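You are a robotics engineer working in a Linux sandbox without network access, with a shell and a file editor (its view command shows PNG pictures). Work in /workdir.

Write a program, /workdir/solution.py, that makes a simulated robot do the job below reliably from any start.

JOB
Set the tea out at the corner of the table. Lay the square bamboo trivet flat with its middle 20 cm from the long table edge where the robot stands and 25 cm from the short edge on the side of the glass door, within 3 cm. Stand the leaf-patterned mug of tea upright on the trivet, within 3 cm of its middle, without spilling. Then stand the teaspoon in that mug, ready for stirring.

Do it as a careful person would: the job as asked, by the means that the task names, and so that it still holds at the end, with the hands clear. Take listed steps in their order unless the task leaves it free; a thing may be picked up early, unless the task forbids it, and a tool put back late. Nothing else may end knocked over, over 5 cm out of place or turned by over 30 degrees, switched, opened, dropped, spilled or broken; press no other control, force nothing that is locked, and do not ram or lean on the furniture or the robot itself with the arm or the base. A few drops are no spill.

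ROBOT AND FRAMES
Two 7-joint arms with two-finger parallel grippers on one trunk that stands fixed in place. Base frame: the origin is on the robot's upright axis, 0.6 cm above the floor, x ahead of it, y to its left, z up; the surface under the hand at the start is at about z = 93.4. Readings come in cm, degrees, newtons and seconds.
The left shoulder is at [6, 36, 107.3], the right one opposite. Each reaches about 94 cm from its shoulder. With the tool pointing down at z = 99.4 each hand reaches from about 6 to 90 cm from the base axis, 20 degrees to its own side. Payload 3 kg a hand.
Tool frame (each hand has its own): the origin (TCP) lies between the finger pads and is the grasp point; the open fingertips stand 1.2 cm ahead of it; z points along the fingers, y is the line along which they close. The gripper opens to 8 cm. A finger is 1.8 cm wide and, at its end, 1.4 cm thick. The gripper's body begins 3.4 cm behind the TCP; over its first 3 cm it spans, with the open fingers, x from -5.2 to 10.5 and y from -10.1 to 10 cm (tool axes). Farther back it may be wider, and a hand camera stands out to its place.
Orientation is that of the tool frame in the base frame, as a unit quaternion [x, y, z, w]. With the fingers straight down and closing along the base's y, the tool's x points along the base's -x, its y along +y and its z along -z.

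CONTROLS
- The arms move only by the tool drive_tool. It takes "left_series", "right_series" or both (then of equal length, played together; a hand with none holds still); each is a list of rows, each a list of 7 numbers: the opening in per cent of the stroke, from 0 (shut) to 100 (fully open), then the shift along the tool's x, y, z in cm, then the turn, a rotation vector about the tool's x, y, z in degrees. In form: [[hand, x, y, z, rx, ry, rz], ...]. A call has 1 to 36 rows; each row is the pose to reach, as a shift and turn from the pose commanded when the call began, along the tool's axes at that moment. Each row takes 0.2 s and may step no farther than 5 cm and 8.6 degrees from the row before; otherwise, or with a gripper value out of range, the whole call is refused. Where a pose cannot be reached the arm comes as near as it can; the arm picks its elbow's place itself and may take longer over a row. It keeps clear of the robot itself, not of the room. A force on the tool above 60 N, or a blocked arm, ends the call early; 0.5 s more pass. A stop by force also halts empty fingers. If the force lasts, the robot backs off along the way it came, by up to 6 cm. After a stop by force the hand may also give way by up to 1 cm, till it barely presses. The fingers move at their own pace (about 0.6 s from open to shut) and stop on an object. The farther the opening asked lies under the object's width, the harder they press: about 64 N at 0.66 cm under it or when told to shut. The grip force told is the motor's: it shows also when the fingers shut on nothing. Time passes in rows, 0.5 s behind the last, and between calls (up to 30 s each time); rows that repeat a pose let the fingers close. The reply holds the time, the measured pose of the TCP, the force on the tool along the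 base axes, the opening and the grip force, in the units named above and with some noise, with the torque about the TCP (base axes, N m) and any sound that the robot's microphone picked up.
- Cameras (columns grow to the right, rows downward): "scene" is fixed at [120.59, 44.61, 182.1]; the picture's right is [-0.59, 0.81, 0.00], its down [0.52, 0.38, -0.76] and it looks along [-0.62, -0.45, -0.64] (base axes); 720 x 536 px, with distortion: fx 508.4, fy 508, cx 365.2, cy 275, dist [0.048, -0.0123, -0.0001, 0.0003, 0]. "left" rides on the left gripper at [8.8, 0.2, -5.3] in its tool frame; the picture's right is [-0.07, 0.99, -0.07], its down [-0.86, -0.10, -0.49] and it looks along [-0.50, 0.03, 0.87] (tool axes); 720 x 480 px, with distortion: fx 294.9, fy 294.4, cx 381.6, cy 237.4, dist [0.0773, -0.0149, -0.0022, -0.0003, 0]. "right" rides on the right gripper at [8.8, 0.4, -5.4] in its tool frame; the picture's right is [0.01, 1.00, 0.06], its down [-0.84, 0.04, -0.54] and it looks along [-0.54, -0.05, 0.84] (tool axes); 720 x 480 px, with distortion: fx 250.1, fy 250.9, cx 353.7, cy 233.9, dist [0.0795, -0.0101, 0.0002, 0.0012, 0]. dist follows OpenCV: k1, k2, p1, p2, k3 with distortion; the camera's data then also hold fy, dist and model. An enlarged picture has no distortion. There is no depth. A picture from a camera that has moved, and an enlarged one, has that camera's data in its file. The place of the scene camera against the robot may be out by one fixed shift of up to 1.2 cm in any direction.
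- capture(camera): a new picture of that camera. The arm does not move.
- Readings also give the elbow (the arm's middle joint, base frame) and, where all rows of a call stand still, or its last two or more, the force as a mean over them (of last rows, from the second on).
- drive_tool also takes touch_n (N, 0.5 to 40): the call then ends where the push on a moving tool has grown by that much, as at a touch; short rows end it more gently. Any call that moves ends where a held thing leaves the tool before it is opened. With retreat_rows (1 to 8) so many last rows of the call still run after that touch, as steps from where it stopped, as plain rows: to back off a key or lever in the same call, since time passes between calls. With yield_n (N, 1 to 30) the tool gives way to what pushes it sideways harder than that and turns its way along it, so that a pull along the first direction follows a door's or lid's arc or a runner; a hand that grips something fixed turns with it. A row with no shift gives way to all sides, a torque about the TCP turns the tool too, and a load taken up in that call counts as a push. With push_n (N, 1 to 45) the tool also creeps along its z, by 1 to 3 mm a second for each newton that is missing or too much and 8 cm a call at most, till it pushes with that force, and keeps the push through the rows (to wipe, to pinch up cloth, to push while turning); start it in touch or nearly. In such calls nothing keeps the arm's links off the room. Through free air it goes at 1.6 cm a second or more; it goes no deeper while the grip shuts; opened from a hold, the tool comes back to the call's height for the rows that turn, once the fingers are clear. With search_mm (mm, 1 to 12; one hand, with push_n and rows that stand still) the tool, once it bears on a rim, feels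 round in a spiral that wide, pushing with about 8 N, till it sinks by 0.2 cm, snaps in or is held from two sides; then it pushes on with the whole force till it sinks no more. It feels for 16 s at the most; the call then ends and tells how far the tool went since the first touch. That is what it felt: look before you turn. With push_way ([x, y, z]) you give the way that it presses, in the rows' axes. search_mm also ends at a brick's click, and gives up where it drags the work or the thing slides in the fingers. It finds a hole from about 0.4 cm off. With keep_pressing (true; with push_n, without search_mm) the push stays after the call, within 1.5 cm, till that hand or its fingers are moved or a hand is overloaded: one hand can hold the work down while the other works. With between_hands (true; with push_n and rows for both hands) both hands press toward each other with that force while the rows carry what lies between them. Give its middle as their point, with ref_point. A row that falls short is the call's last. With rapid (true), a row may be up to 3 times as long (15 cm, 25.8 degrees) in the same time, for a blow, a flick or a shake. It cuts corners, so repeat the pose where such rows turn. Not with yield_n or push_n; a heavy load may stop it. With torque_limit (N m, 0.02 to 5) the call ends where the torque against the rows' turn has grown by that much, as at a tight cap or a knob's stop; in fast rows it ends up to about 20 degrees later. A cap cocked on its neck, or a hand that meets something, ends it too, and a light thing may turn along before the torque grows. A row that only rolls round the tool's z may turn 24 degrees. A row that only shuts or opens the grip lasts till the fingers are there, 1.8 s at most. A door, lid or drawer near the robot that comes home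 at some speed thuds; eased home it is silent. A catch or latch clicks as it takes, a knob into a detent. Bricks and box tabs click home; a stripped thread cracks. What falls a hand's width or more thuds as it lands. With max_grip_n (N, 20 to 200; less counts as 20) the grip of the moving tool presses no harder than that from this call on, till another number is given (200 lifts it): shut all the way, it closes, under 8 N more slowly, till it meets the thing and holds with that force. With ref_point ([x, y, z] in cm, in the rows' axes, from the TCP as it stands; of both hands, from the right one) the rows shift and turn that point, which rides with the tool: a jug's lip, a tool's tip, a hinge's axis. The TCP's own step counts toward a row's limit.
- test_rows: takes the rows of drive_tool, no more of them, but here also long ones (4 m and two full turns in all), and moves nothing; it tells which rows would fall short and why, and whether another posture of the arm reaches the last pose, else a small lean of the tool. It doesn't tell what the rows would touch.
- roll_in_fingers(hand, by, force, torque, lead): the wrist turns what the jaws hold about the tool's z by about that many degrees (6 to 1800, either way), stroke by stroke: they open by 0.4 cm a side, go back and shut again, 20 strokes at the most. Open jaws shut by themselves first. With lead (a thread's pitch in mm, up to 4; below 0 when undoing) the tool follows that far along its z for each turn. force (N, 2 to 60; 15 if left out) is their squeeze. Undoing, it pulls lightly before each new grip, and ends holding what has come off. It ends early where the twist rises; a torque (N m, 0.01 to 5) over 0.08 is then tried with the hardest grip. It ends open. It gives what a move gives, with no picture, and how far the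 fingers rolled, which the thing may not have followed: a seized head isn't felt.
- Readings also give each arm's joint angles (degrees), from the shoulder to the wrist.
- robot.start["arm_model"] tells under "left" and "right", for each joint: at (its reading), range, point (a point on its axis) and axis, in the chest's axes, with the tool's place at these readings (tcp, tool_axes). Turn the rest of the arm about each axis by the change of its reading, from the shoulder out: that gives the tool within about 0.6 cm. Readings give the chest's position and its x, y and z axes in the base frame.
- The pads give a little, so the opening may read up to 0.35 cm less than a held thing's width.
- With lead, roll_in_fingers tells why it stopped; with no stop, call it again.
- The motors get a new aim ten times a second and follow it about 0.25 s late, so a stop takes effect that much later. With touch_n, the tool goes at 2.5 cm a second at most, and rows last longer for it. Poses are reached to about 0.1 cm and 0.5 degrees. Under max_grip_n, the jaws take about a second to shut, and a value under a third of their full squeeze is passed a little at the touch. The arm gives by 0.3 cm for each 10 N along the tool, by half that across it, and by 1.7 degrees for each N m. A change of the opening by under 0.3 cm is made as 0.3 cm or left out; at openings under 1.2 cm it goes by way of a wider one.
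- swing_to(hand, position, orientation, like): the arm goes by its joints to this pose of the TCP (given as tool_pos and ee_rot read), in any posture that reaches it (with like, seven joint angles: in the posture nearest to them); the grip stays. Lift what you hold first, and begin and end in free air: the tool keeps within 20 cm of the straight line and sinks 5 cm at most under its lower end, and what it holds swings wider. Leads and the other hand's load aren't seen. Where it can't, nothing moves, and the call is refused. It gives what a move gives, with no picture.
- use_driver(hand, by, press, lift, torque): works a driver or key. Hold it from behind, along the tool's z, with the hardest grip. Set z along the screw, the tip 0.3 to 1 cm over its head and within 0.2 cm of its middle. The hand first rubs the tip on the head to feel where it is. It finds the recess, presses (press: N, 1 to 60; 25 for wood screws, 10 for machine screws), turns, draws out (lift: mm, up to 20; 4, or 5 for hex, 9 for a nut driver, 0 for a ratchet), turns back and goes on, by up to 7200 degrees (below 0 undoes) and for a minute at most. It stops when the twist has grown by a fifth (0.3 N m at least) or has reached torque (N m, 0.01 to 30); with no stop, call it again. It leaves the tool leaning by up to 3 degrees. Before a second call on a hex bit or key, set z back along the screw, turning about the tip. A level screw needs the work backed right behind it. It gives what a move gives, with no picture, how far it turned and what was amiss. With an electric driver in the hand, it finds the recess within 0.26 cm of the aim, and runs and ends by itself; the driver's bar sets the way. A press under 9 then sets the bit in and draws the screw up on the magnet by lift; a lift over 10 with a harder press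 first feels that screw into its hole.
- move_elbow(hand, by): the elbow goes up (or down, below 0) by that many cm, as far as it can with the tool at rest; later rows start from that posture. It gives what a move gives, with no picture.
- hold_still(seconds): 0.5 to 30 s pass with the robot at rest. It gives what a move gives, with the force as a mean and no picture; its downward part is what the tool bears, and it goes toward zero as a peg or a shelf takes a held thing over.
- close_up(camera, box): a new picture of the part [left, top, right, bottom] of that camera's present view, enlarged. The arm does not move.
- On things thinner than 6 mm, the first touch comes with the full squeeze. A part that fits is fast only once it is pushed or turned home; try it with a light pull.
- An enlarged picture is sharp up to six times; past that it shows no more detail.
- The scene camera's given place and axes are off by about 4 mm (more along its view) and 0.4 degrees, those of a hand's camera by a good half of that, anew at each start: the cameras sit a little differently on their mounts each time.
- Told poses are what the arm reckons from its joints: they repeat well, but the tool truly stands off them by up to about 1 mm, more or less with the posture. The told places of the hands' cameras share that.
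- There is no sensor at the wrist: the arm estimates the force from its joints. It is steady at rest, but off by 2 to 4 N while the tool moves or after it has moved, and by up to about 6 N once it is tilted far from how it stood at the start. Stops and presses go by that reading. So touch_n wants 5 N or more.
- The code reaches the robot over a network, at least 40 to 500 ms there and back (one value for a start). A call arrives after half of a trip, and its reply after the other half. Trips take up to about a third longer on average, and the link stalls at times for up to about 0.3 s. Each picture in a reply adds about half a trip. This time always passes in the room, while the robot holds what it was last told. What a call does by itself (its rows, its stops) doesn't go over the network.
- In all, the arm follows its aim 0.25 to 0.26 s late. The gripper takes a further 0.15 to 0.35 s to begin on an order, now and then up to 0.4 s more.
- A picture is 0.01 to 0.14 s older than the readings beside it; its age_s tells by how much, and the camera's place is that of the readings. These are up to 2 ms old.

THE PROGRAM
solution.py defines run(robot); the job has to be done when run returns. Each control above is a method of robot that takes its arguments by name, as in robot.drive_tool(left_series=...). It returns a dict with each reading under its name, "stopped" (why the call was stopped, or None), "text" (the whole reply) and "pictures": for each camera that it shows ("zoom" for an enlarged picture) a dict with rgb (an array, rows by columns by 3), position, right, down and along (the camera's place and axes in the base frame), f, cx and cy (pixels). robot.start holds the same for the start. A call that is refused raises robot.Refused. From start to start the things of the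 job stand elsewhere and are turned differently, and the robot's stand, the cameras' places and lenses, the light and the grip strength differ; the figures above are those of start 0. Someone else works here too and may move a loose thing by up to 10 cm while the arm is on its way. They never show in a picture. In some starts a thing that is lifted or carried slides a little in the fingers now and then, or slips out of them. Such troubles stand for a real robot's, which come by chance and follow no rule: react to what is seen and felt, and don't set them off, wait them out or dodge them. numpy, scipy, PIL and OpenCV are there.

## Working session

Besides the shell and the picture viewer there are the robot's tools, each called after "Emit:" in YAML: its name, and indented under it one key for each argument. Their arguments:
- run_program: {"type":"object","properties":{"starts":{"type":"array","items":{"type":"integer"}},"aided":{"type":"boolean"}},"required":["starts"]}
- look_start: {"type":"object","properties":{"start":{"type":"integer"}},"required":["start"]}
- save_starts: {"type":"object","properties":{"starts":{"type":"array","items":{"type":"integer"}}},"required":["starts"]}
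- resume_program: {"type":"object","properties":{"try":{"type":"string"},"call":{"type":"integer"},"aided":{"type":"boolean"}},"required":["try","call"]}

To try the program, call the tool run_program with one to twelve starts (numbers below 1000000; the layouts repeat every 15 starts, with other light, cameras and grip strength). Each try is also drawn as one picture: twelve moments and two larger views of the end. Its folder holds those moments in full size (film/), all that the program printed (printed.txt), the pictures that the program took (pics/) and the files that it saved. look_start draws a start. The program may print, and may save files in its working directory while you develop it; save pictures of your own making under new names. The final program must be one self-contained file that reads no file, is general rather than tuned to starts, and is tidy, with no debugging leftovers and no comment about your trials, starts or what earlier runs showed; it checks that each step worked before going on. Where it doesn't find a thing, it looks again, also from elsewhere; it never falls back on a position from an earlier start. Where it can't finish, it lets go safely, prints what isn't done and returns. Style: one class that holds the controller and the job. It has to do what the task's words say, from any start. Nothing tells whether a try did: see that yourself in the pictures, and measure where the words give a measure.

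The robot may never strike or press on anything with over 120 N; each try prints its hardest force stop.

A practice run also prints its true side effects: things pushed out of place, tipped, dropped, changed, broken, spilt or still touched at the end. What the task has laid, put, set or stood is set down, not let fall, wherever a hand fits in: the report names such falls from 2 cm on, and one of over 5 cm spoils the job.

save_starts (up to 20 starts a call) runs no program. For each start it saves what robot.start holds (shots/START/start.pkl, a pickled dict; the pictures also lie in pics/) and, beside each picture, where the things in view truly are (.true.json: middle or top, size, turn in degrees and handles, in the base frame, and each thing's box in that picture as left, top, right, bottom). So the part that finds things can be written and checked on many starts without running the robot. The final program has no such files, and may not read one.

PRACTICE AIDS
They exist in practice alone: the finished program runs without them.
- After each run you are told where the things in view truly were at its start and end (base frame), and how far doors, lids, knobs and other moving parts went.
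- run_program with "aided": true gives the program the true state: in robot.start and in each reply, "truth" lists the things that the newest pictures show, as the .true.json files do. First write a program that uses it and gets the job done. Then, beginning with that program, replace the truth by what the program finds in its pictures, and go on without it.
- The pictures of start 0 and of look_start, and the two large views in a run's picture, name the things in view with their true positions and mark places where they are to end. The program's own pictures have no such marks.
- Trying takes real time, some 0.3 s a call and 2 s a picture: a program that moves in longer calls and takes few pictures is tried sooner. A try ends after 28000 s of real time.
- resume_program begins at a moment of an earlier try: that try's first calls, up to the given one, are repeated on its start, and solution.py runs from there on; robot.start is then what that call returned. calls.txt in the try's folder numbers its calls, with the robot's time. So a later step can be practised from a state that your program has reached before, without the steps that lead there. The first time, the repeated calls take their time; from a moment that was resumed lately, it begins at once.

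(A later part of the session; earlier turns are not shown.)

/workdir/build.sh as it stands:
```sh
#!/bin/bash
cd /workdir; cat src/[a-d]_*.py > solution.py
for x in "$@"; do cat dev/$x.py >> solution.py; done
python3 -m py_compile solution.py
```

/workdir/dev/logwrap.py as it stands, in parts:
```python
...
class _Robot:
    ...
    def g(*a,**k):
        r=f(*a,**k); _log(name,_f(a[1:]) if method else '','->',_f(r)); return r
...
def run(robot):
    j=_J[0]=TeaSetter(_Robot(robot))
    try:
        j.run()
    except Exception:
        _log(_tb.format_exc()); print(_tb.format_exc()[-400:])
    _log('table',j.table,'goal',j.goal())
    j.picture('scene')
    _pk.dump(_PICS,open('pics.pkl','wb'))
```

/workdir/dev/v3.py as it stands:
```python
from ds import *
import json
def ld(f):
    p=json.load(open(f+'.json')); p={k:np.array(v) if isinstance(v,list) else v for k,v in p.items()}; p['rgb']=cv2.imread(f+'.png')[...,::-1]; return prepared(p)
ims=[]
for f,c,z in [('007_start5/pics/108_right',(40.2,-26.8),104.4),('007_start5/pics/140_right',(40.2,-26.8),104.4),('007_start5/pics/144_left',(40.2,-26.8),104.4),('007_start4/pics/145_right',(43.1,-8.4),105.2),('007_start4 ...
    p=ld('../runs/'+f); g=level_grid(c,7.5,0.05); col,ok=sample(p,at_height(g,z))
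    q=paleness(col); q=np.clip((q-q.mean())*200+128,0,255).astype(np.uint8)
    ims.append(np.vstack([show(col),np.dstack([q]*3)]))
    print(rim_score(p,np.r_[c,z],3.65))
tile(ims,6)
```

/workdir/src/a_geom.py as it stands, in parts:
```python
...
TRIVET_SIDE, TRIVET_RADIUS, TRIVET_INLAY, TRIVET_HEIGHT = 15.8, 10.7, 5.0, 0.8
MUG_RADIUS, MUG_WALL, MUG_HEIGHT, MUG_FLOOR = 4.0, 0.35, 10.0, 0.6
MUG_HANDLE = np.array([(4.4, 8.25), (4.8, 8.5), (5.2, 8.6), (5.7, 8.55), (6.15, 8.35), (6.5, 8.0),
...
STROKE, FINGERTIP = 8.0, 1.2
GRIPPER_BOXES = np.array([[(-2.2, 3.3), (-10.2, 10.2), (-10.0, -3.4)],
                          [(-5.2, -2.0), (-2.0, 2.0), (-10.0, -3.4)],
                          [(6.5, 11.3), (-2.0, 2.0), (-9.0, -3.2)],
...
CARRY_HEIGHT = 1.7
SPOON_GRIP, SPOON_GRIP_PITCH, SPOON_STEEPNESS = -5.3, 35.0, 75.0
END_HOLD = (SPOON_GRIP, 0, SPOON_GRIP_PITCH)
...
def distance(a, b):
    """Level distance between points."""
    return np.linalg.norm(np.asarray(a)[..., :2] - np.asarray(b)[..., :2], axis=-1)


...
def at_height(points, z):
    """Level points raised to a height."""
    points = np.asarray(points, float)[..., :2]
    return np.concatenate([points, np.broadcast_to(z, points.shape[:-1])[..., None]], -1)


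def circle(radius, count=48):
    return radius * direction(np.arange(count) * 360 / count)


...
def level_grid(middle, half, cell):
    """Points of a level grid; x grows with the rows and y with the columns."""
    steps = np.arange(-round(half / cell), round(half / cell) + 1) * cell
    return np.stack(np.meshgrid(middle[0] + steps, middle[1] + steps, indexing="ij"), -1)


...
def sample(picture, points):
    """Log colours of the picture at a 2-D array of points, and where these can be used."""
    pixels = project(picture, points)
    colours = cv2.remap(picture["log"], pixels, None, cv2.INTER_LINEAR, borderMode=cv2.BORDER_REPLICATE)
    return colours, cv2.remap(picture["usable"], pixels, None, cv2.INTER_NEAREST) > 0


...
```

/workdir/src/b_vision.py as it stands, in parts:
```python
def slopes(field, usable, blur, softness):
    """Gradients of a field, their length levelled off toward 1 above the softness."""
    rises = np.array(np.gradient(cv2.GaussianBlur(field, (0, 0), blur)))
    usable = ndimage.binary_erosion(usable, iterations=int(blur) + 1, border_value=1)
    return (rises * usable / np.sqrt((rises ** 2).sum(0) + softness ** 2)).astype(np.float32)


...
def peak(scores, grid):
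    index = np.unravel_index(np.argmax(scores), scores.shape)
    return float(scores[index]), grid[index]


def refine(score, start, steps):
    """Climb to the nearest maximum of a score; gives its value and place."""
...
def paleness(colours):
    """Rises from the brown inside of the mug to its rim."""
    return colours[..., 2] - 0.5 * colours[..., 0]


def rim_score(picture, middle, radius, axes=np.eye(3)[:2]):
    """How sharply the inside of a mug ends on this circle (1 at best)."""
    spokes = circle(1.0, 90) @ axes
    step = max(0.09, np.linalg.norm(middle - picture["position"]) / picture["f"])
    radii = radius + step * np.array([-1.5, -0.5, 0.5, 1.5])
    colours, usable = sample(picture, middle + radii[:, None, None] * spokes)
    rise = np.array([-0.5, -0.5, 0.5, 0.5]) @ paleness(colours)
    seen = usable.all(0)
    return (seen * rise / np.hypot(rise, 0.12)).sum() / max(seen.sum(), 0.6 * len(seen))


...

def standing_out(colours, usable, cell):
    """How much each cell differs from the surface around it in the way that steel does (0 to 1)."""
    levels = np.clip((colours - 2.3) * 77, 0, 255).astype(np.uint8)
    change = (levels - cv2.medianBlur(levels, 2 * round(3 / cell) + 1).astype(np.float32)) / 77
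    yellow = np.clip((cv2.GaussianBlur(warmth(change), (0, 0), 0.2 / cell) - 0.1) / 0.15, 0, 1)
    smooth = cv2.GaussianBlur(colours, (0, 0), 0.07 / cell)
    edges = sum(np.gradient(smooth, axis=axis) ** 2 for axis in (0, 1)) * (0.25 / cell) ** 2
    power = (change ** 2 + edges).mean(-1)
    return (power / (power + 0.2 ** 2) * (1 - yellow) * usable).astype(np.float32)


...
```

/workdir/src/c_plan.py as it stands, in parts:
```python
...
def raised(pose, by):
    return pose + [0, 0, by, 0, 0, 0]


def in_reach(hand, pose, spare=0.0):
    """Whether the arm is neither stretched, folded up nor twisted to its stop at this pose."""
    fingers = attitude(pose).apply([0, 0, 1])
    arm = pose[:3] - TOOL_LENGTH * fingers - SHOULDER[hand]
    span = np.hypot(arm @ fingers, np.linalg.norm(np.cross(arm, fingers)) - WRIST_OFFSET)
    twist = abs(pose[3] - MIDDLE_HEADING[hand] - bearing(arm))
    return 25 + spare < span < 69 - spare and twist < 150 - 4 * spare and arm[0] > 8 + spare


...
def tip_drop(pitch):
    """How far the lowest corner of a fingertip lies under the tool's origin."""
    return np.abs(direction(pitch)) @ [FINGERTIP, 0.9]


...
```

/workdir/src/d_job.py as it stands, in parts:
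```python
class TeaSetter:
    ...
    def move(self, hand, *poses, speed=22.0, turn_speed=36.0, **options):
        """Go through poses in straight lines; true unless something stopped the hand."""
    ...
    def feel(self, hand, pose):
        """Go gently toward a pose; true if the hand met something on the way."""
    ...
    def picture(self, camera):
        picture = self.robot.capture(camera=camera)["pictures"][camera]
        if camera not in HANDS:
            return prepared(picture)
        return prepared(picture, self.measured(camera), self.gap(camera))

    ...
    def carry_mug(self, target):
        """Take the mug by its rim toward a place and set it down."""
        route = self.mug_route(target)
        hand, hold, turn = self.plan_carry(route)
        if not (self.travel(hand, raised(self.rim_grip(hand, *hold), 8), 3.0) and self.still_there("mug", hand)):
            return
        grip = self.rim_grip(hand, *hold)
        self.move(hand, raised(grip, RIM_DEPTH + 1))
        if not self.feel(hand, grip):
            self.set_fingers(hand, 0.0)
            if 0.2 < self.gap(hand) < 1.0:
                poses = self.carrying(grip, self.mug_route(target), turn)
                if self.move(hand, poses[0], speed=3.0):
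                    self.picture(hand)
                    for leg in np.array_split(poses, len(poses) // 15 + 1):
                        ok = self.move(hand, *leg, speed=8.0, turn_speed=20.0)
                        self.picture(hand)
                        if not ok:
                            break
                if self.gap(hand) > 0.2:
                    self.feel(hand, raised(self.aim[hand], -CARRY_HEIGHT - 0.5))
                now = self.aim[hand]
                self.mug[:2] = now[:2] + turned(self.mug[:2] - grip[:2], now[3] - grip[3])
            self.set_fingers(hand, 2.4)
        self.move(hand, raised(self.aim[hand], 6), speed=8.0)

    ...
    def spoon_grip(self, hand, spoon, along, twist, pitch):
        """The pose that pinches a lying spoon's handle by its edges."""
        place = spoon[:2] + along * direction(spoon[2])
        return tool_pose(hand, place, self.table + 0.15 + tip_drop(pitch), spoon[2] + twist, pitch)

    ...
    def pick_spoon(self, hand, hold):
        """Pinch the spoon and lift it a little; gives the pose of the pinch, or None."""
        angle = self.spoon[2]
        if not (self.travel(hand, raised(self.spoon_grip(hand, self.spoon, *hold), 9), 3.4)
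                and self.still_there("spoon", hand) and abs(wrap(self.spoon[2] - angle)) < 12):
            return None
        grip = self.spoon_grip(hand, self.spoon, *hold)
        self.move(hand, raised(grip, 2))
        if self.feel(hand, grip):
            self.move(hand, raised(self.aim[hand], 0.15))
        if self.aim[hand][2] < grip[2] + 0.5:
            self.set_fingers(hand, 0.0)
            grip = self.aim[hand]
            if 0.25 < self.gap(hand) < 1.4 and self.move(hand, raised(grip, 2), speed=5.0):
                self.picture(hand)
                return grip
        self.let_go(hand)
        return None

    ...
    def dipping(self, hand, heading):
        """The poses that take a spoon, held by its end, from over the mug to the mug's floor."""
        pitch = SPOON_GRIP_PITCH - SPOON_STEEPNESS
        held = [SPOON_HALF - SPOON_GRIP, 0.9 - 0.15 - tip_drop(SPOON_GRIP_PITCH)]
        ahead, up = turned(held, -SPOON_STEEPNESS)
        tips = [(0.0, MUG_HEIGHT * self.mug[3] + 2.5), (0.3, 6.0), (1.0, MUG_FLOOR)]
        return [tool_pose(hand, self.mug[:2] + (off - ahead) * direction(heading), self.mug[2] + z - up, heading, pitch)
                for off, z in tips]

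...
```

View /workdir/pics/a.png

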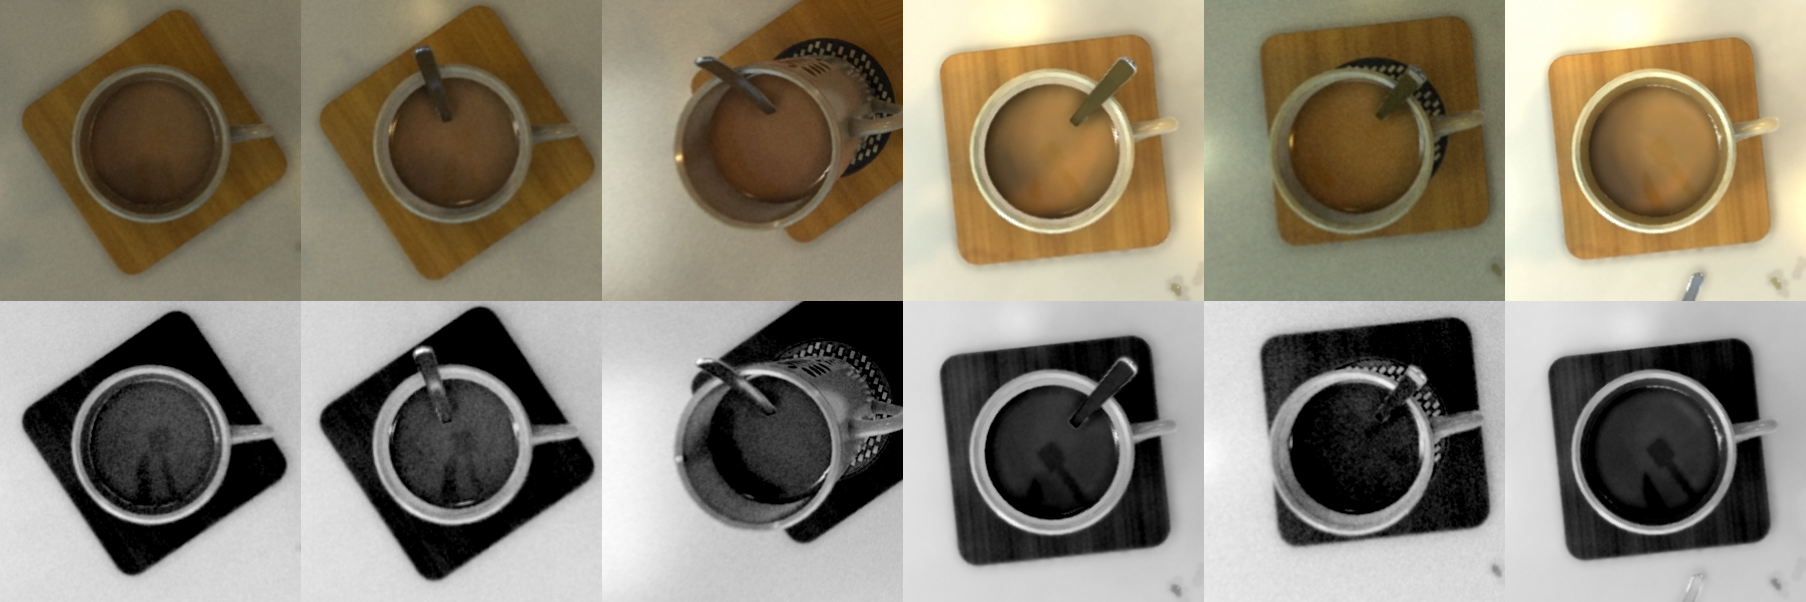

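```bash
cd /workdir && python3 - <<'EOF'
import re
s=open('src/b_vision.py').read()
a=s.index('def rim_score'); b=s.index('def standing_out')
s=s[:a]+'''def rim_score(picture, middle, radius):
    """How sharply the brown inside of a mug ends at this rim, or at the tea line under it (1 at best)."""
    spokes = at_height(circle(1.0, 90), 0)
    step = max(0.09, np.linalg.norm(middle - picture["position"]) / picture["f"])
    rings = middle + (radius + step * np.array([-1.5, -0.5, 0.5, 1.5]))[:, None, None] * spokes
    colours, usable = sample(picture, np.r_[rings, rings - [0, 0, TEA_DEPTH]])
    at_rim, at_tea = np.array([-0.5, -0.5, 0.5, 0.5]) @ paleness(colours).reshape(2, 4, -1)
    far_side = ((rings[1] - picture["position"]) * spokes).sum(-1) > 0
    rises = np.array([at_rim, at_rim + at_tea * far_side])
    seen = usable[:4].all(0)
    return (seen * rises / np.hypot(rises, 0.12)).sum(1).max() / max(seen.sum(), 0.6 * len(seen))


def ring_match(picture, points, radius, cell):
    """At each place of a level grid, how much of a ring about it is paler outside than inside."""
    colours, usable = sample(picture, points)
    rises = slopes(paleness(colours), usable, 0.8, 0.04)
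    spokes = circle(1.0, 40).astype(np.float32)
    return sum(np.roll(np.maximum(np.tensordot(spoke, rises, 1), -0.4),
                       np.round(-spoke * radius / cell).astype(int), (0, 1)) for spoke in spokes) / len(spokes)


def find_mug(picture, height, near, reach, allowed):
    """Score and [x, y, scale] of the best rim of a mug that stands at this height."""
    cell = 0.2
    grid = level_grid(near, reach + 5, cell)
    allowed = allowed(grid) & (distance(grid, near) < reach)

    def score(v):
        scale = 1 + v[2] / MUG_HEIGHT
        middle = np.array([v[0], v[1], height + MUG_HEIGHT * scale])
        return rim_score(picture, middle, (MUG_RADIUS - MUG_WALL) * scale) - 0.15 * v[2] ** 2

    found = []
    for depth in (0, TEA_DEPTH):
        points = at_height(grid, height + MUG_HEIGHT - depth)
        scores = ring_match(picture, points, MUG_RADIUS - MUG_WALL - cell / 2, cell) * allowed
        for _ in range(2):
            place = peak(scores, grid)[1]
            scores[distance(grid, place) < 0.7] = 0
            value, (x, y, growth) = refine(score, [*place, 0], [0.15, 0.15, -0.2])
            found.append((value, np.array([x, y, 1 + growth / MUG_HEIGHT])))
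    return max(found, key=lambda item: item[0])


'''+s[b:]
open('src/b_vision.py','w').write(s)
s=open('src/a_geom.py').read()
s=s.replace("MUG_RADIUS, MUG_WALL, MUG_HEIGHT, MUG_FLOOR = 4.0, 0.35, 10.0, 0.6","MUG_RADIUS, MUG_WALL, MUG_HEIGHT, MUG_FLOOR, TEA_DEPTH = 4.0, 0.35, 10.0, 0.6, 2.4")
s=s.replace("""GRIPPER_BOXES = np.array([[(-2.2, 3.3), (-10.2, 10.2), (-10.0, -3.4)],
""","""GRIPPER_BOXES = np.array([[(-2.0, 2.0), (-10.2, 10.2), (-10.0, -3.4)],
                          [(-2.2, 3.4), (-10.2, 10.2), (-10.0, -5.8)],
""")
s=s.replace("= -5.3, 35.0, 75.0","= -4.9, 35.0, 72.0")
open('src/a_geom.py','w').write(s)
s=open('src/c_plan.py').read()
s=s.replace("25 + spare < span < 69 - spare","23 + spare < span < 70 - spare")
open('src/c_plan.py','w').write(s)
s=open('src/d_job.py').read()
s=s.replace("self.table + 0.15 + tip_drop(pitch), spoon[2]","self.table - 0.1 + tip_drop(pitch), spoon[2]")
s=s.replace("""        if self.feel(hand, grip):
            self.move(hand, raised(self.aim[hand], 0.15))
""","""        self.feel(hand, grip)
""")
s=s.replace("0.9 - 0.15 - tip_drop","0.9 - tip_drop")
open('src/d_job.py','w').write(s)
EOF
cd dev; cat >> v3.py <<'EOF'
for f,c,z in [('007_start5/pics/108_right',(40.2,-26.8),104.4),('007_start5/pics/140_right',(40.2,-26.8),104.4),('007_start5/pics/144_left',(40.2,-26.8),104.4),('007_start4/pics/145_right',(43.1,-8.4),105.2),('007_start4/pics/149_left',(43.1,-8.4),105.2),('007_start4/pics/063_right',(43.1,-8.4),105.2)]:
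    print(find_mug(ld('../runs/'+f),z-10,np.array(c)+2,14,lambda g:g[...,0]>0))
EOF
python3 v3.py; python3 e1.py mug; cd ..; ./build.sh logwrap
```

```text
0.00811681191824169
0.20598531358803854
0.354723701486435
0.7261716783610486
0.249829947022448
0.9566294185110371
(np.float64(0.9748773339928474), array([ 39.84473515, -26.76924753,   0.98046128]))
(np.float64(0.889457648521894), array([ 39.86118833, -26.79141076,   0.99539252]))
(np.float64(0.935031009633935), array([ 40.0972308 , -26.48994342,   1.01903864]))
(np.float64(0.9479320096822939), array([43.11925234, -8.51514218,  1.01495151]))
(np.float64(0.9418151188480819), array([43.21197035, -8.64758082,  1.001282  ]))
(np.float64(0.9856355599562843), array([43.13918967, -8.49473688,  1.00605097]))
far_left ok 12 / 26 t 0.16
   good score [0.95 0.96 0.97 0.98 0.98] err mean 0.52 max 0.78 x [-0.011 -0.001  0.007]
   bad [(12, 0.73), (10, 0.73), (13, 0.68), (15, 0.66), (11, 0.63)]
far_right ok 26 / 26 t 0.16
   good score [0.78 0.84 0.87 0.97 0.99] err mean 0.27 max 0.76 x [-0.015 -0.001  0.004]
near_left ok 6 / 26 t 0.16
   good score [0.9  0.96 0.98 0.98 0.99] err mean 0.55 max 0.97 x [-0.023 -0.001  0.003]
   bad [(22, 0.85), (14, 0.76), (24, 0.66), (18, 0.64), (6, 0.62)]
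near_right ok 14 / 26 t 0.17
   good score [0.79 0.83 0.97 0.98 0.99] err mean 0.55 max 2.30 x [-0.037 -0.     0.008]
   bad [(15, 0.86), (14, 0.83), (0, 0.76), (24, 0.65), (23, 0.65)]
parked_scene ok 25 / 26 t 0.16
   good score [0.94 0.96 0.97 0.97 0.99] err mean 0.90 max 2.16 x [-0.     0.003  0.012]
   bad [(5, 0.55)]
mug ok 26 / 26 t 0.04
   good score [0.69 0.7  0.75 0.98 0.99] err mean 0.22 max 0.45 x [-0.013  0.003  0.013]
best of survey: min score 0.97 max err 1.26
```

Emit:
run_program:
  starts: [30,31,32,33,36,37,38,39,40,41,42,43]
  aided: true

```text
start 30: the program ran to its end; ended at 287 s after 191 calls; force stops 0; side effects: none; picture: runs/009_start30/film.png
truly, at the start (base frame, cm): bamboo trivet middle [37.4, 38.7, 93.8], turned -72.0 degrees; table's near right corner top [35.4, -18.7, 93.4], turned -89.0 degrees; leaf-patterned mug middle [92.3, -36.7, 98.4], turned -95.0 degrees; bamboo trivet top [37.4, 38.7, 94.1], turned -70.0 degrees; teaspoon middle [65.8, 4.0, 94.1], turned 149.0 degrees; leaf mug top [92.2, -38.4, 94.0], turned -95.0 degrees; paper napkin middle [69.0, 23.4, 93.5], its own corners [[58.0, 30.8, 93.6], [56.8, 18.3, 93.5], [79.9, 16.0, 93.4], [81.1, 28.5, 93.4]], 100% lying open
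truly, at the end (base frame, cm): bamboo trivet middle [41.6, -23.3, 93.8], turned -72.0 degrees; table's near right corner top [35.4, -18.7, 93.4], turned -89.0 degrees; leaf-patterned mug middle [42.1, -22.1, 99.2], turned -102.0 degrees; bamboo trivet top [41.6, -23.3, 94.1], turned -70.0 degrees; teaspoon middle [56.8, 5.9, 94.1], turned 82.0 degrees; leaf mug top [41.8, -23.7, 94.8], turned -102.0 degrees; paper napkin middle [69.0, 23.4, 93.5], its own corners [[58.0, 30.8, 93.6], [56.8, 18.3, 93.5], [79.9, 16.0, 93.4], [81.1, 28.5, 93.4]], 100% lying open
ine 1118, in run
    j.run()
    ~~~~~^^
  File "solution.py", line 1060, in run
    self.stand_spoon()
    ~~~~~~~~~~~~~~~~^^
  File "solution.py", line 1109, in g
    r=f(*a,**k); _log(name,_f(a[1:]) if method else '','->',_f(r)); return r
  File "solution.py", line 1054, in stand_spoon
    raise RuntimeError("the spoon did not get into the mug")
RuntimeError: the spoon did not get into the mug

start 31: the program ran to its end; ended at 303 s after 181 calls; force stops 0; side effects: none; picture: runs/009_start31/film.png
truly, at the start (base frame, cm): bamboo trivet middle [54.9, 15.9, 94.9], turned 36.0 degrees; table's near right corner top [36.4, -2.1, 94.5], turned -93.0 degrees; leaf-patterned mug middle [76.3, -18.0, 99.5], turned -80.0 degrees; bamboo trivet top [54.9, 15.9, 95.2], turned 38.0 degrees; teaspoon middle [76.2, 4.3, 95.2], turned -147.0 degrees; leaf mug top [76.6, -19.6, 95.1], turned -80.0 degrees; paper napkin middle [72.7, 37.6, 94.5], its own corners [[62.3, 45.7, 94.6], [60.3, 33.4, 94.5], [83.1, 29.5, 94.5], [85.2, 41.9, 94.5]], 100% lying open
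truly, at the end (base frame, cm): bamboo trivet middle [42.2, -7.1, 94.9], turned 36.0 degrees; table's near right corner top [36.4, -2.1, 94.5], turned -93.0 degrees; leaf-patterned mug middle [42.2, -5.5, 100.3], turned -81.0 degrees; bamboo trivet top [42.2, -7.1, 95.2], turned 38.0 degrees; teaspoon middle [60.3, 19.8, 95.2], turned -142.0 degrees; leaf mug top [42.5, -7.2, 95.9], turned -81.0 degrees; paper napkin middle [72.7, 37.6, 94.5], its own corners [[62.3, 45.7, 94.6], [60.3, 33.4, 94.5], [83.1, 29.5, 94.5], [85.2, 41.9, 94.5]], 100% lying open
ine 1118, in run
    j.run()
    ~~~~~^^
  File "solution.py", line 1060, in run
    self.stand_spoon()
    ~~~~~~~~~~~~~~~~^^
  File "solution.py", line 1109, in g
    r=f(*a,**k); _log(name,_f(a[1:]) if method else '','->',_f(r)); return r
  File "solution.py", line 1054, in stand_spoon
    raise RuntimeError("the spoon did not get into the mug")
RuntimeError: the spoon did not get into the mug

start 32: the program ran to its end; ended at 303 s after 188 calls; force stops 0; side effects: none; picture: runs/009_start32/film.png
truly, at the start (base frame, cm): bamboo trivet middle [41.0, 43.5, 93.6], turned -3.0 degrees; table's near right corner top [36.2, 2.2, 93.2], turned -83.0 degrees; leaf-patterned mug middle [87.1, -16.1, 98.2], turned -81.0 degrees; bamboo trivet top [41.0, 43.5, 94.0], turned -1.0 degrees; teaspoon middle [60.2, 1.9, 93.9], turned -125.0 degrees; leaf mug top [87.4, -17.8, 93.8], turned -81.0 degrees; paper napkin middle [65.5, 47.3, 93.3], its own corners [[53.9, 53.6, 93.4], [53.9, 41.1, 93.3], [77.1, 41.1, 93.3], [77.1, 53.6, 93.3]], 100% lying open
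truly, at the end (base frame, cm): bamboo trivet middle [42.2, -1.4, 93.6], turned -3.0 degrees; table's near right corner top [36.2, 2.2, 93.2], turned -83.0 degrees; leaf-patterned mug middle [42.2, 0.3, 99.0], turned -84.0 degrees; teaspoon middle [72.3, 9.8, 93.9], turned 48.0 degrees; paper napkin middle [65.5, 47.3, 93.3], its own corners [[53.9, 53.6, 93.4], [53.9, 41.1, 93.3], [77.1, 41.1, 93.3], [77.1, 53.6, 93.3]], 100% lying open
ine 1118, in run
    j.run()
    ~~~~~^^
  File "solution.py", line 1060, in run
    self.stand_spoon()
    ~~~~~~~~~~~~~~~~^^
  File "solution.py", line 1109, in g
    r=f(*a,**k); _log(name,_f(a[1:]) if method else '','->',_f(r)); return r
  File "solution.py", line 1054, in stand_spoon
    raise RuntimeError("the spoon did not get into the mug")
RuntimeError: the spoon did not get into the mug

start 33: the program ran to its end; ended at 326 s after 197 calls; force stops 0; side effects: none; picture: runs/009_start33/film.png
truly, at the start (base frame, cm): bamboo trivet middle [37.3, 24.9, 94.1], turned -81.0 degrees; table's near right corner top [41.5, -11.2, 93.7], turned -95.0 degrees; leaf-patterned mug middle [68.6, -22.4, 98.7], turned -96.0 degrees; bamboo trivet top [37.3, 24.9, 94.4], turned -79.0 degrees; teaspoon middle [80.6, -4.4, 94.4], turned 150.0 degrees; paper napkin middle [79.4, 27.0, 93.7], its own corners [[69.3, 35.5, 93.9], [66.7, 23.3, 93.7], [89.4, 18.5, 93.7], [92.0, 30.8, 93.7]], 100% lying open
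truly, at the end (base frame, cm): bamboo trivet middle [46.4, -16.3, 94.1], turned -81.0 degrees; table's near right corner top [41.5, -11.2, 93.7], turned -95.0 degrees; bamboo trivet top [46.4, -16.3, 94.4], turned -79.0 degrees; teaspoon middle [68.0, -28.7, 94.4], turned 101.0 degrees; leaf mug top [46.7, -16.3, 95.1], turned -95.0 degrees
ine 1118, in run
    j.run()
    ~~~~~^^
  File "solution.py", line 1060, in run
    self.stand_spoon()
    ~~~~~~~~~~~~~~~~^^
  File "solution.py", line 1109, in g
    r=f(*a,**k); _log(name,_f(a[1:]) if method else '','->',_f(r)); return r
  File "solution.py", line 1054, in stand_spoon
    raise RuntimeError("the spoon did not get into the mug")
RuntimeError: the spoon did not get into the mug

start 36: the program ran to its end; ended at 436 s after 199 calls; force stops 0; side effects: none; picture: runs/009_start36/film.png
truly, at the start (base frame, cm): bamboo trivet middle [48.6, 45.7, 94.8], turned -91.0 degrees; table's near right corner top [35.1, 5.5, 94.4], turned -96.0 degrees; leaf-patterned mug middle [52.1, -19.9, 99.5], turned -89.0 degrees; bamboo trivet top [48.6, 45.7, 95.2], turned -89.0 degrees; teaspoon middle [64.3, 0.2, 95.2], turned 96.0 degrees; paper napkin middle [73.8, 43.0, 94.5], its own corners [[63.9, 51.7, 94.6], [61.1, 39.5, 94.5], [83.7, 34.3, 94.5], [86.5, 46.4, 94.5]], 100% lying open
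truly, at the end (base frame, cm): bamboo trivet middle [40.5, -0.3, 94.8], turned -92.0 degrees; table's near right corner top [35.1, 5.5, 94.4], turned -96.0 degrees; leaf-patterned mug middle [40.7, 1.6, 100.3], turned -88.0 degrees; bamboo trivet top [40.5, -0.3, 95.2], turned -90.0 degrees; teaspoon middle [70.8, -3.2, 95.2], turned 30.0 degrees; leaf mug top [40.8, -0.1, 95.8], turned -88.0 degrees
ine 1118, in run
    j.run()
    ~~~~~^^
  File "solution.py", line 1060, in run
    self.stand_spoon()
    ~~~~~~~~~~~~~~~~^^
  File "solution.py", line 1109, in g
    r=f(*a,**k); _log(name,_f(a[1:]) if method else '','->',_f(r)); return r
  File "solution.py", line 1054, in stand_spoon
    raise RuntimeError("the spoon did not get into the mug")
RuntimeError: the spoon did not get into the mug

start 37: the program ran to its end; ended at 338 s after 222 calls; force stops 0; side effects: none; picture: runs/009_start37/film.png
truly, at the start (base frame, cm): bamboo trivet middle [32.1, 42.7, 93.6], turned 177.0 degrees; table's near right corner top [33.5, -22.9, 93.2], turned -89.0 degrees; leaf-patterned mug middle [57.4, -38.5, 98.2], turned -90.0 degrees; bamboo trivet top [32.1, 42.7, 94.0], turned 179.0 degrees; teaspoon middle [28.7, -15.1, 93.9], turned -92.0 degrees; paper napkin middle [67.4, 18.9, 93.3], its own corners [[56.5, 26.4, 93.4], [55.2, 14.0, 93.3], [78.2, 11.5, 93.3], [79.6, 23.9, 93.3]], 100% lying open
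truly, at the end (base frame, cm): bamboo trivet middle [39.0, -27.6, 93.6], turned 177.0 degrees; teaspoon middle [63.4, -18.5, 93.9], turned -84.0 degrees; paper napkin middle [67.4, 18.9, 93.3], its own corners [[56.5, 26.4, 93.4], [55.2, 14.0, 93.3], [78.2, 11.5, 93.3], [79.6, 23.9, 93.3]], 100% lying open
ine 1118, in run
    j.run()
    ~~~~~^^
  File "solution.py", line 1060, in run
    self.stand_spoon()
    ~~~~~~~~~~~~~~~~^^
  File "solution.py", line 1109, in g
    r=f(*a,**k); _log(name,_f(a[1:]) if method else '','->',_f(r)); return r
  File "solution.py", line 1054, in stand_spoon
    raise RuntimeError("the spoon did not get into the mug")
RuntimeError: the spoon did not get into the mug

start 38: the program ran to its end; ended at 488 s after 247 calls; force stops 0; side effects: none; picture: runs/009_start38/film.png
truly, at the start (base frame, cm): bamboo trivet middle [25.7, 25.4, 94.6], turned 6.0 degrees; table's near right corner top [36.9, -21.5, 94.2], turned -85.0 degrees; leaf-patterned mug middle [73.7, 0.8, 99.2], turned -103.0 degrees; bamboo trivet top [25.7, 25.4, 94.9], turned 8.0 degrees; teaspoon middle [26.9, 6.8, 94.9], turned -57.0 degrees; leaf mug top [73.3, -0.8, 94.8], turned -103.0 degrees; paper napkin middle [67.8, 22.6, 94.3], its own corners [[56.5, 29.3, 94.4], [56.0, 16.8, 94.3], [79.2, 15.9, 94.2], [79.6, 28.4, 94.2]], 100% lying open
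truly, at the end (base frame, cm): bamboo trivet middle [43.7, -25.8, 94.6], turned 6.0 degrees; table's near right corner top [36.9, -21.5, 94.2], turned -85.0 degrees; leaf-patterned mug middle [44.2, -24.2, 100.0], turned -103.0 degrees; teaspoon middle [58.4, 4.1, 94.9], turned -37.0 degrees; paper napkin middle [67.8, 22.6, 94.3], its own corners [[56.5, 29.3, 94.4], [56.0, 16.8, 94.3], [79.2, 15.9, 94.2], [79.6, 28.4, 94.2]], 100% lying open
ine 1118, in run
    j.run()
    ~~~~~^^
  File "solution.py", line 1060, in run
    self.stand_spoon()
    ~~~~~~~~~~~~~~~~^^
  File "solution.py", line 1109, in g
    r=f(*a,**k); _log(name,_f(a[1:]) if method else '','->',_f(r)); return r
  File "solution.py", line 1054, in stand_spoon
    raise RuntimeError("the spoon did not get into the mug")
RuntimeError: the spoon did not get into the mug

start 39: the program ran to its end; ended at 230 s after 86 calls; force stops 0; side effects: none; picture: runs/009_start39/film.png
truly, at the start (base frame, cm): bamboo trivet middle [39.8, 32.7, 94.5], turned 42.0 degrees; table's near right corner top [36.8, -23.7, 94.1], turned -94.0 degrees; leaf-patterned mug middle [87.7, -34.9, 99.1], turned -103.0 degrees; bamboo trivet top [39.8, 32.7, 94.8], turned 44.0 degrees; teaspoon middle [38.2, 3.5, 94.8], turned -78.0 degrees; leaf mug top [87.4, -36.6, 94.7], turned -103.0 degrees; paper napkin middle [74.1, 15.1, 94.1], its own corners [[63.9, 23.4, 94.2], [61.5, 11.2, 94.1], [84.3, 6.7, 94.1], [86.7, 19.0, 94.1]], 100% lying open
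truly, at the end (base frame, cm): bamboo trivet middle [39.8, 32.7, 94.5], turned 42.0 degrees; table's near right corner top [36.8, -23.7, 94.1], turned -94.0 degrees; leaf-patterned mug middle [87.7, -34.9, 99.1], turned -103.0 degrees; bamboo trivet top [39.8, 32.7, 94.8], turned 44.0 degrees; teaspoon middle [38.2, 3.5, 94.8], turned -78.0 degrees; paper napkin middle [74.1, 15.1, 94.1], its own corners [[63.9, 23.4, 94.2], [61.5, 11.2, 94.1], [84.3, 6.7, 94.1], [86.7, 19.0, 94.1]], 100% lying open
 line 1118, in run
    j.run()
    ~~~~~^^
  File "solution.py", line 1058, in run
    self.lay_trivet()
    ~~~~~~~~~~~~~~~^^
  File "solution.py", line 1109, in g
    r=f(*a,**k); _log(name,_f(a[1:]) if method else '','->',_f(r)); return r
  File "solution.py", line 843, in lay_trivet
    raise RuntimeError("the trivet did not get to its place")
RuntimeError: the trivet did not get to its place

start 40: the program ran to its end; ended at 503 s after 238 calls; force stops 0; side effects: none; picture: runs/009_start40/film.png
truly, at the start (base frame, cm): bamboo trivet middle [36.1, 44.5, 93.8], turned -93.0 degrees; table's near right corner top [36.7, -21.8, 93.4], turned -94.0 degrees; leaf-patterned mug middle [78.5, -44.6, 98.4], turned -84.0 degrees; bamboo trivet top [36.1, 44.5, 94.1], turned -91.0 degrees; teaspoon middle [28.3, -16.9, 94.1], turned -80.0 degrees; leaf mug top [78.7, -46.2, 94.0], turned -84.0 degrees; paper napkin middle [74.0, 17.0, 93.4], its own corners [[63.8, 25.3, 93.6], [61.4, 13.1, 93.4], [84.2, 8.7, 93.4], [86.6, 20.9, 93.4]], 100% lying open
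truly, at the end (base frame, cm): bamboo trivet middle [42.5, -27.1, 93.8], turned -93.0 degrees; table's near right corner top [36.7, -21.8, 93.4], turned -94.0 degrees; leaf-patterned mug middle [42.1, -25.4, 99.2], turned -81.0 degrees; teaspoon middle [39.0, -3.0, 94.1], turned -45.0 degrees; paper napkin middle [74.0, 17.0, 93.4], its own corners [[63.8, 25.3, 93.6], [61.4, 13.1, 93.4], [84.2, 8.7, 93.4], [86.6, 20.9, 93.4]], 100% lying open
ine 1118, in run
    j.run()
    ~~~~~^^
  File "solution.py", line 1060, in run
    self.stand_spoon()
    ~~~~~~~~~~~~~~~~^^
  File "solution.py", line 1109, in g
    r=f(*a,**k); _log(name,_f(a[1:]) if method else '','->',_f(r)); return r
  File "solution.py", line 1054, in stand_spoon
    raise RuntimeError("the spoon did not get into the mug")
RuntimeError: the spoon did not get into the mug

start 41: the program ran to its end; ended at 326 s after 199 calls; force stops 0; side effects: none; picture: runs/009_start41/film.png
truly, at the start (base frame, cm): bamboo trivet middle [33.1, 13.5, 94.1], turned -85.0 degrees; table's near right corner top [40.1, -20.2, 93.7], turned -84.0 degrees; leaf-patterned mug middle [58.5, -17.4, 98.7], turned -102.0 degrees; bamboo trivet top [33.1, 13.5, 94.4], turned -83.0 degrees; teaspoon middle [63.9, -3.5, 94.4], turned -145.0 degrees; leaf mug top [58.1, -19.0, 94.3], turned -102.0 degrees; paper napkin middle [70.3, 24.3, 93.8], its own corners [[58.9, 30.8, 93.9], [58.6, 18.3, 93.8], [81.8, 17.8, 93.7], [82.1, 30.3, 93.7]], 100% lying open
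truly, at the end (base frame, cm): bamboo trivet middle [46.2, -24.7, 94.1], turned -85.0 degrees; leaf-patterned mug middle [46.8, -23.5, 99.5], turned -102.0 degrees; teaspoon middle [64.4, -3.6, 94.4], turned -56.0 degrees; paper napkin middle [70.3, 24.3, 93.8], its own corners [[58.9, 30.8, 93.9], [58.6, 18.3, 93.8], [81.8, 17.8, 93.7], [82.1, 30.3, 93.7]], 100% lying open
ine 1118, in run
    j.run()
    ~~~~~^^
  File "solution.py", line 1060, in run
    self.stand_spoon()
    ~~~~~~~~~~~~~~~~^^
  File "solution.py", line 1109, in g
    r=f(*a,**k); _log(name,_f(a[1:]) if method else '','->',_f(r)); return r
  File "solution.py", line 1054, in stand_spoon
    raise RuntimeError("the spoon did not get into the mug")
RuntimeError: the spoon did not get into the mug

start 42: the program ran to its end; ended at 369 s after 197 calls; force stops 0; side effects: none; picture: runs/009_start42/film.png
truly, at the start (base frame, cm): bamboo trivet middle [53.2, 46.8, 93.9], turned 164.0 degrees; table's near right corner top [34.9, -15.5, 93.5], turned -85.0 degrees; leaf-patterned mug middle [80.6, 6.0, 98.5], turned -104.0 degrees; bamboo trivet top [53.2, 46.8, 94.2], turned 166.0 degrees; teaspoon middle [60.9, -4.1, 94.2], turned 119.0 degrees; leaf mug top [80.2, 4.4, 94.1], turned -104.0 degrees; paper napkin middle [66.1, 28.4, 93.5], its own corners [[54.7, 35.1, 93.6], [54.2, 22.7, 93.5], [77.4, 21.7, 93.5], [77.9, 34.2, 93.5]], 100% lying open
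truly, at the end (base frame, cm): bamboo trivet middle [41.4, -20.1, 93.9], turned 164.0 degrees; leaf-patterned mug middle [42.1, -18.6, 99.3], turned -108.0 degrees; teaspoon middle [65.1, -17.8, 94.2], turned 109.0 degrees
truly, parts that move: near cable flap turns from 0 (shut) to 100 (open) degrees: -0 at the start, -0 to -0 on the way, -0 at the end; far cable flap turns from 0 (shut) to 100 (open) degrees: -0 at the start, -0 to -0 on the way, -0 at the end
ine 1118, in run
    j.run()
    ~~~~~^^
  File "solution.py", line 1060, in run
    self.stand_spoon()
    ~~~~~~~~~~~~~~~~^^
  File "solution.py", line 1109, in g
    r=f(*a,**k); _log(name,_f(a[1:]) if method else '','->',_f(r)); return r
  File "solution.py", line 1054, in stand_spoon
    raise RuntimeError("the spoon did not get into the mug")
RuntimeError: the spoon did not get into the mug

start 43: the program ran to its end; ended at 103 s after 53 calls; force stops 0; side effects: none; picture: runs/009_start43/film.png
truly, at the start (base frame, cm): bamboo trivet middle [39.8, 24.3, 94.1], turned 152.0 degrees; table's near right corner top [41.8, -23.0, 93.7], turned -93.0 degrees; leaf-patterned mug middle [64.7, -26.4, 98.7], turned -93.0 degrees; bamboo trivet top [39.8, 24.3, 94.4], turned 154.0 degrees; teaspoon middle [78.2, -15.8, 94.4], turned -150.0 degrees; leaf mug top [64.6, -28.1, 94.3], turned -93.0 degrees; paper napkin middle [78.6, 16.3, 93.7], its own corners [[68.3, 24.5, 93.8], [66.1, 12.2, 93.7], [88.9, 8.1, 93.7], [91.1, 20.4, 93.7]], 100% lying open
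truly, at the end (base frame, cm): bamboo trivet middle [46.9, -27.1, 94.1], turned 152.0 degrees; table's near right corner top [41.8, -23.0, 93.7], turned -93.0 degrees; leaf-patterned mug middle [46.7, -25.6, 99.5], turned -90.0 degrees; teaspoon middle [78.2, -15.8, 94.4], turned -150.0 degrees; near cable flap middle [91.5, 66.2, 93.4], turned to -0.0 degrees (shut 0.0, open 100.0); far cable flap middle [99.3, 65.8, 93.4], turned to -0.0 degrees (shut 0.0, open 100.0); paper napkin middle [78.6, 16.3, 93.7], its own corners [[68.3, 24.5, 93.8], [66.1, 12.2, 93.7], [88.9, 8.1, 93.7], [91.1, 20.4, 93.7]], 100% lying open
truly, parts that move: near cable flap turns from 0 (shut) to 100 (open) degrees: -0 at the start, -0 to -0 on the way, -0 at the end; far cable flap turns from 0 (shut) to 100 (open) degrees: -0 at the start, -0 to -0 on the way, -0 at the end
lution.py", line 991, in shift_spoon
    hand, hold, spoon, drop = self.plan_shift(lane)
                              ~~~~~~~~~~~~~~~^^^^^^
  File "solution.py", line 1109, in g
    r=f(*a,**k); _log(name,_f(a[1:]) if method else '','->',_f(r)); return r
  File "solution.py", line 987, in plan_shift
    raise RuntimeError("no hand can get at the spoon")
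RuntimeError: no hand can get at the spoon
```

```bash
cd /workdir && sed -i 's/print(_tb.format_exc()\[-400:\])/print(_tb.format_exc()[-70:])/' dev/logwrap.py; grep -n -B7 "pick_spoon (" runs/009_start30/log.txt | cut -c1-210 | head -28; for s in 30 31 32 33 36 37 38 39 40 41 42; do echo $s $(grep -B3 "pick_spoon (" runs/009_start$s/log.txt | grep -o "gap 0\.[0-9]*\|(-\?[0-9.]*, -\?[0-9]*, -\?[0-9.]*)" | tr '\n' ' ' | sed 's/gap //g;s/, /,/g'| cut -c1-200); done
```

```text
106- 106.9 still_there (spoon, left) -> True
107- 106.9     #61 drive l [67.0, 3.06, 96.47] F [-0.2, -0.4, -0.1] T [0.14, 0.14, -0.12] gap 3.4 0.0   
108- 108.6     #62 drive l [67.06, 3.09, 94.61] F [-0.2, -1.9, 3.7] T [0.45, 0.12, -0.23] gap 3.4 0.0 ['touch_n']  
109- 110.8 feel (left, [ 67.03   3.04  94.56 150.29   0.     0.  ]) -> False
110- 110.8     #63 drive l [67.08, 3.17, 94.62] F [-0.7, 0.0, 3.5] T [0.39, 0.05, -0.21] gap 0.0 47.3   
111- 112.4     #64 drive l [67.02, 2.98, 94.64] F [-1.0, 0.0, 3.6] T [0.29, 0.18, -0.22] gap 2.61 0.1   
112- 113.8     #65 drive l [67.03, 3.1, 100.49] F [0.0, -1.2, -1.3] T [0.31, 0.04, -0.11] gap 2.61 0.1   
113: 115.6 pick_spoon (left, (-2.00, 0, 0)) -> None
--
127- 126.9 still_there (spoon, left) -> True
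128- 126.9     #75 drive l [60.63, 5.46, 96.55] F [0.6, -0.8, 0.7] T [0.08, 0.36, -0.12] gap 3.37 0.1   
129- 128.6     #76 drive l [60.68, 5.42, 94.62] F [-0.6, -2.2, 3.5] T [0.37, 0.2, -0.16] gap 3.37 0.1 ['touch_n']  
130- 130.8 feel (left, [ 60.64   5.45  94.56 150.17   0.     0.  ]) -> False
131- 130.8     #77 drive l [60.69, 5.45, 94.61] F [1.6, -0.5, 1.1] T [0.21, 0.27, -0.16] gap 0.59 61.3   
132- 132.4     #78 drive l [60.63, 5.47, 96.53] F [-1.4, -1.0, 0.0] T [0.24, 0.07, -0.03] gap 0.59 61.9   
133- 134.0   #79 PIC20 left pick_spoon trivet [41.6, -23.3, 93.8, -72.0, 0.0, 93.4, 94.2] mug [41.8, -23.8, 99.2, -102.0, 0.0, 94.2, 104.2] teaspoon [59.2, 6.3, 96.0, 149.0, 0.0, 95.3, 96.8]
134: 134.0 pick_spoon (left, (-2.00, 0, 0)) -> [ 60.67   5.44  94.59 150.12  -0.08   0.01]
--
151- 151.5 still_there (spoon, left) -> True
152- 151.5     #93 drive l [57.7, 4.79, 96.55] F [-0.4, -1.8, 3.6] T [0.23, 0.05, -0.25] gap 3.4 0.2   
153- 153.2     #94 drive l [57.57, 4.81, 94.62] F [-0.1, -2.1, 0.2] T [0.36, 0.0, -0.02] gap 3.4 0.0 ['touch_n']  
154- 155.4 feel (left, [ 57.61   4.78  94.56 130.97   0.     0.  ]) -> False
155- 155.4     #95 drive l [57.57, 4.81, 94.62] F [-0.2, -1.3, -0.4] T [0.4, -0.02, -0.04] gap 0.59 61.7   
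156- 157.2     #96 drive l [57.59, 4.77, 96.56] F [0.0, -0.6, -1.8] T [0.11, 0.06, -0.27] gap 0.59 61.7   
157- 158.8   #97 PIC24 left pick_spoon trivet [41.6, -23.3, 93.8, -72.0, 0.0, 93.4, 94.2] mug [41.8, -23.8, 99.2, -102.0, 0.0, 94.2, 104.2] teaspoon [56.6, 6.0, 96.1, 129.0, 2.0, 95.3, 96.8]
158: 158.8 pick_spoon (left, (-2.00, 0, 0)) -> [ 57.59   4.8   94.6  130.87   0.     0.  ]
--
175- 176.2 still_there (spoon, left) -> True
30 0.0 (-2.00,0,0) 0.59 0.59 (-2.00,0,0) 0.59 0.59 (-2.00,0,0) 0.59 0.59 (-2.00,0,0) 0.59 0.59 (-2.00,0,0) 0.59 0.59 (-2.00,0,0) 0.59 0.59 (-2.00,0,0) 0.59 0.59 (-2.00,0,0)
31 0.64 0.64 (-2.00,0,-12) 0.64 0.64 (-2.00,0,0) 0.64 0.64 (-2.00,0,0) 0.64 0.64 (-2.00,0,0) 0.64 0.64 (-2.00,0,0) 0.64 0.64 (-2.00,0,0) 0.64 0.64 (-2.00,0,0) 0.64 0.64 (-2.00,0,0)
32 0.67 0.67 (-2.00,0,0) 0.64 0.64 (-2.00,0,0) 0.64 0.64 (-2.00,0,0) 0.67 0.67 (-2.00,0,0) 0.67 0.67 (-2.00,0,0) 0.67 0.67 (-2.00,0,0) 0.67 0.67 (-2.00,0,0) 0.0 (-2.00,0,0)
33 0.46 0.46 (0.00,180,35) 0.55 0.55 (-2.00,0,0) 0.55 0.55 (-2.00,0,0) 0.55 0.55 (-2.00,0,0) 0.55 0.55 (-2.00,0,0) 0.55 0.55 (-2.00,0,0) 0.58 0.58 (-2.00,0,0) 0.58 0.58 (-2.00,0,0)
36 0.0 (-2.00,0,0) 0.56 0.56 (-2.00,0,0) 0.59 0.59 (-2.00,0,0) 0.59 0.59 (-2.00,0,0) 0.0 (-2.00,0,0) 0.56 0.53 (-2.00,0,0) 0.56 0.56 (-2.00,0,0) 0.59 0.59 (-2.00,0,0)
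37 0.67 0.67 (-2.00,0,0) 0.67 0.67 (-2.00,0,0) 0.67 0.67 (-2.00,0,0) 0.67 0.67 (-2.00,0,0) 0.67 0.67 (-2.00,0,0) 0.67 0.67 (-2.00,0,0) 0.67 0.67 (-2.00,0,0) 0.67 0.67 (-2.00,0,0) 0.67 0.67 (-2.00,0,0) 0.
38 0.65 0.65 (-2.00,0,0) 0.65 0.65 (-2.00,0,0) 0.65 0.65 (-2.00,0,0) 0.65 0.65 (-2.00,0,0) 0.65 0.65 (-2.00,0,0) 0.65 0.65 (-2.00,0,0) 0.65 0.65 (-2.00,0,0) 0.65 0.65 (-2.00,0,0) 0.65 0.65 (-2.00,0,0)
39
40 0.62 0.62 (-2.00,0,0) 0.65 0.65 (-2.00,0,0) 0.65 0.65 (-2.00,0,0) 0.65 0.65 (-2.00,0,0) 0.65 0.65 (-2.00,0,0) 0.65 0.65 (-2.00,0,0) 0.65 0.65 (-2.00,0,0) 0.65 0.65 (-2.00,0,0)
41 0.64 0.64 (-2.00,0,0) 0.65 0.65 (-2.00,0,0) 0.65 0.65 (-2.00,0,0) 0.65 0.64 (-2.00,0,0) 0.65 0.65 (-2.00,0,0) 0.65 0.65 (-2.00,0,0) 0.65 0.65 (-2.00,0,0) 0.65 0.65 (-2.00,0,0)
42 0.62 0.62 (-2.00,0,0) 0.62 0.62 (-2.00,0,0) 0.62 0.62 (-2.00,0,0) 0.62 0.62 (-2.00,0,0) 0.62 0.62 (-2.00,0,0) 0.62 0.62 (-2.00,0,0) 0.62 0.62 (-2.00,0,0) 0.0 (-2.00,0,0)
```

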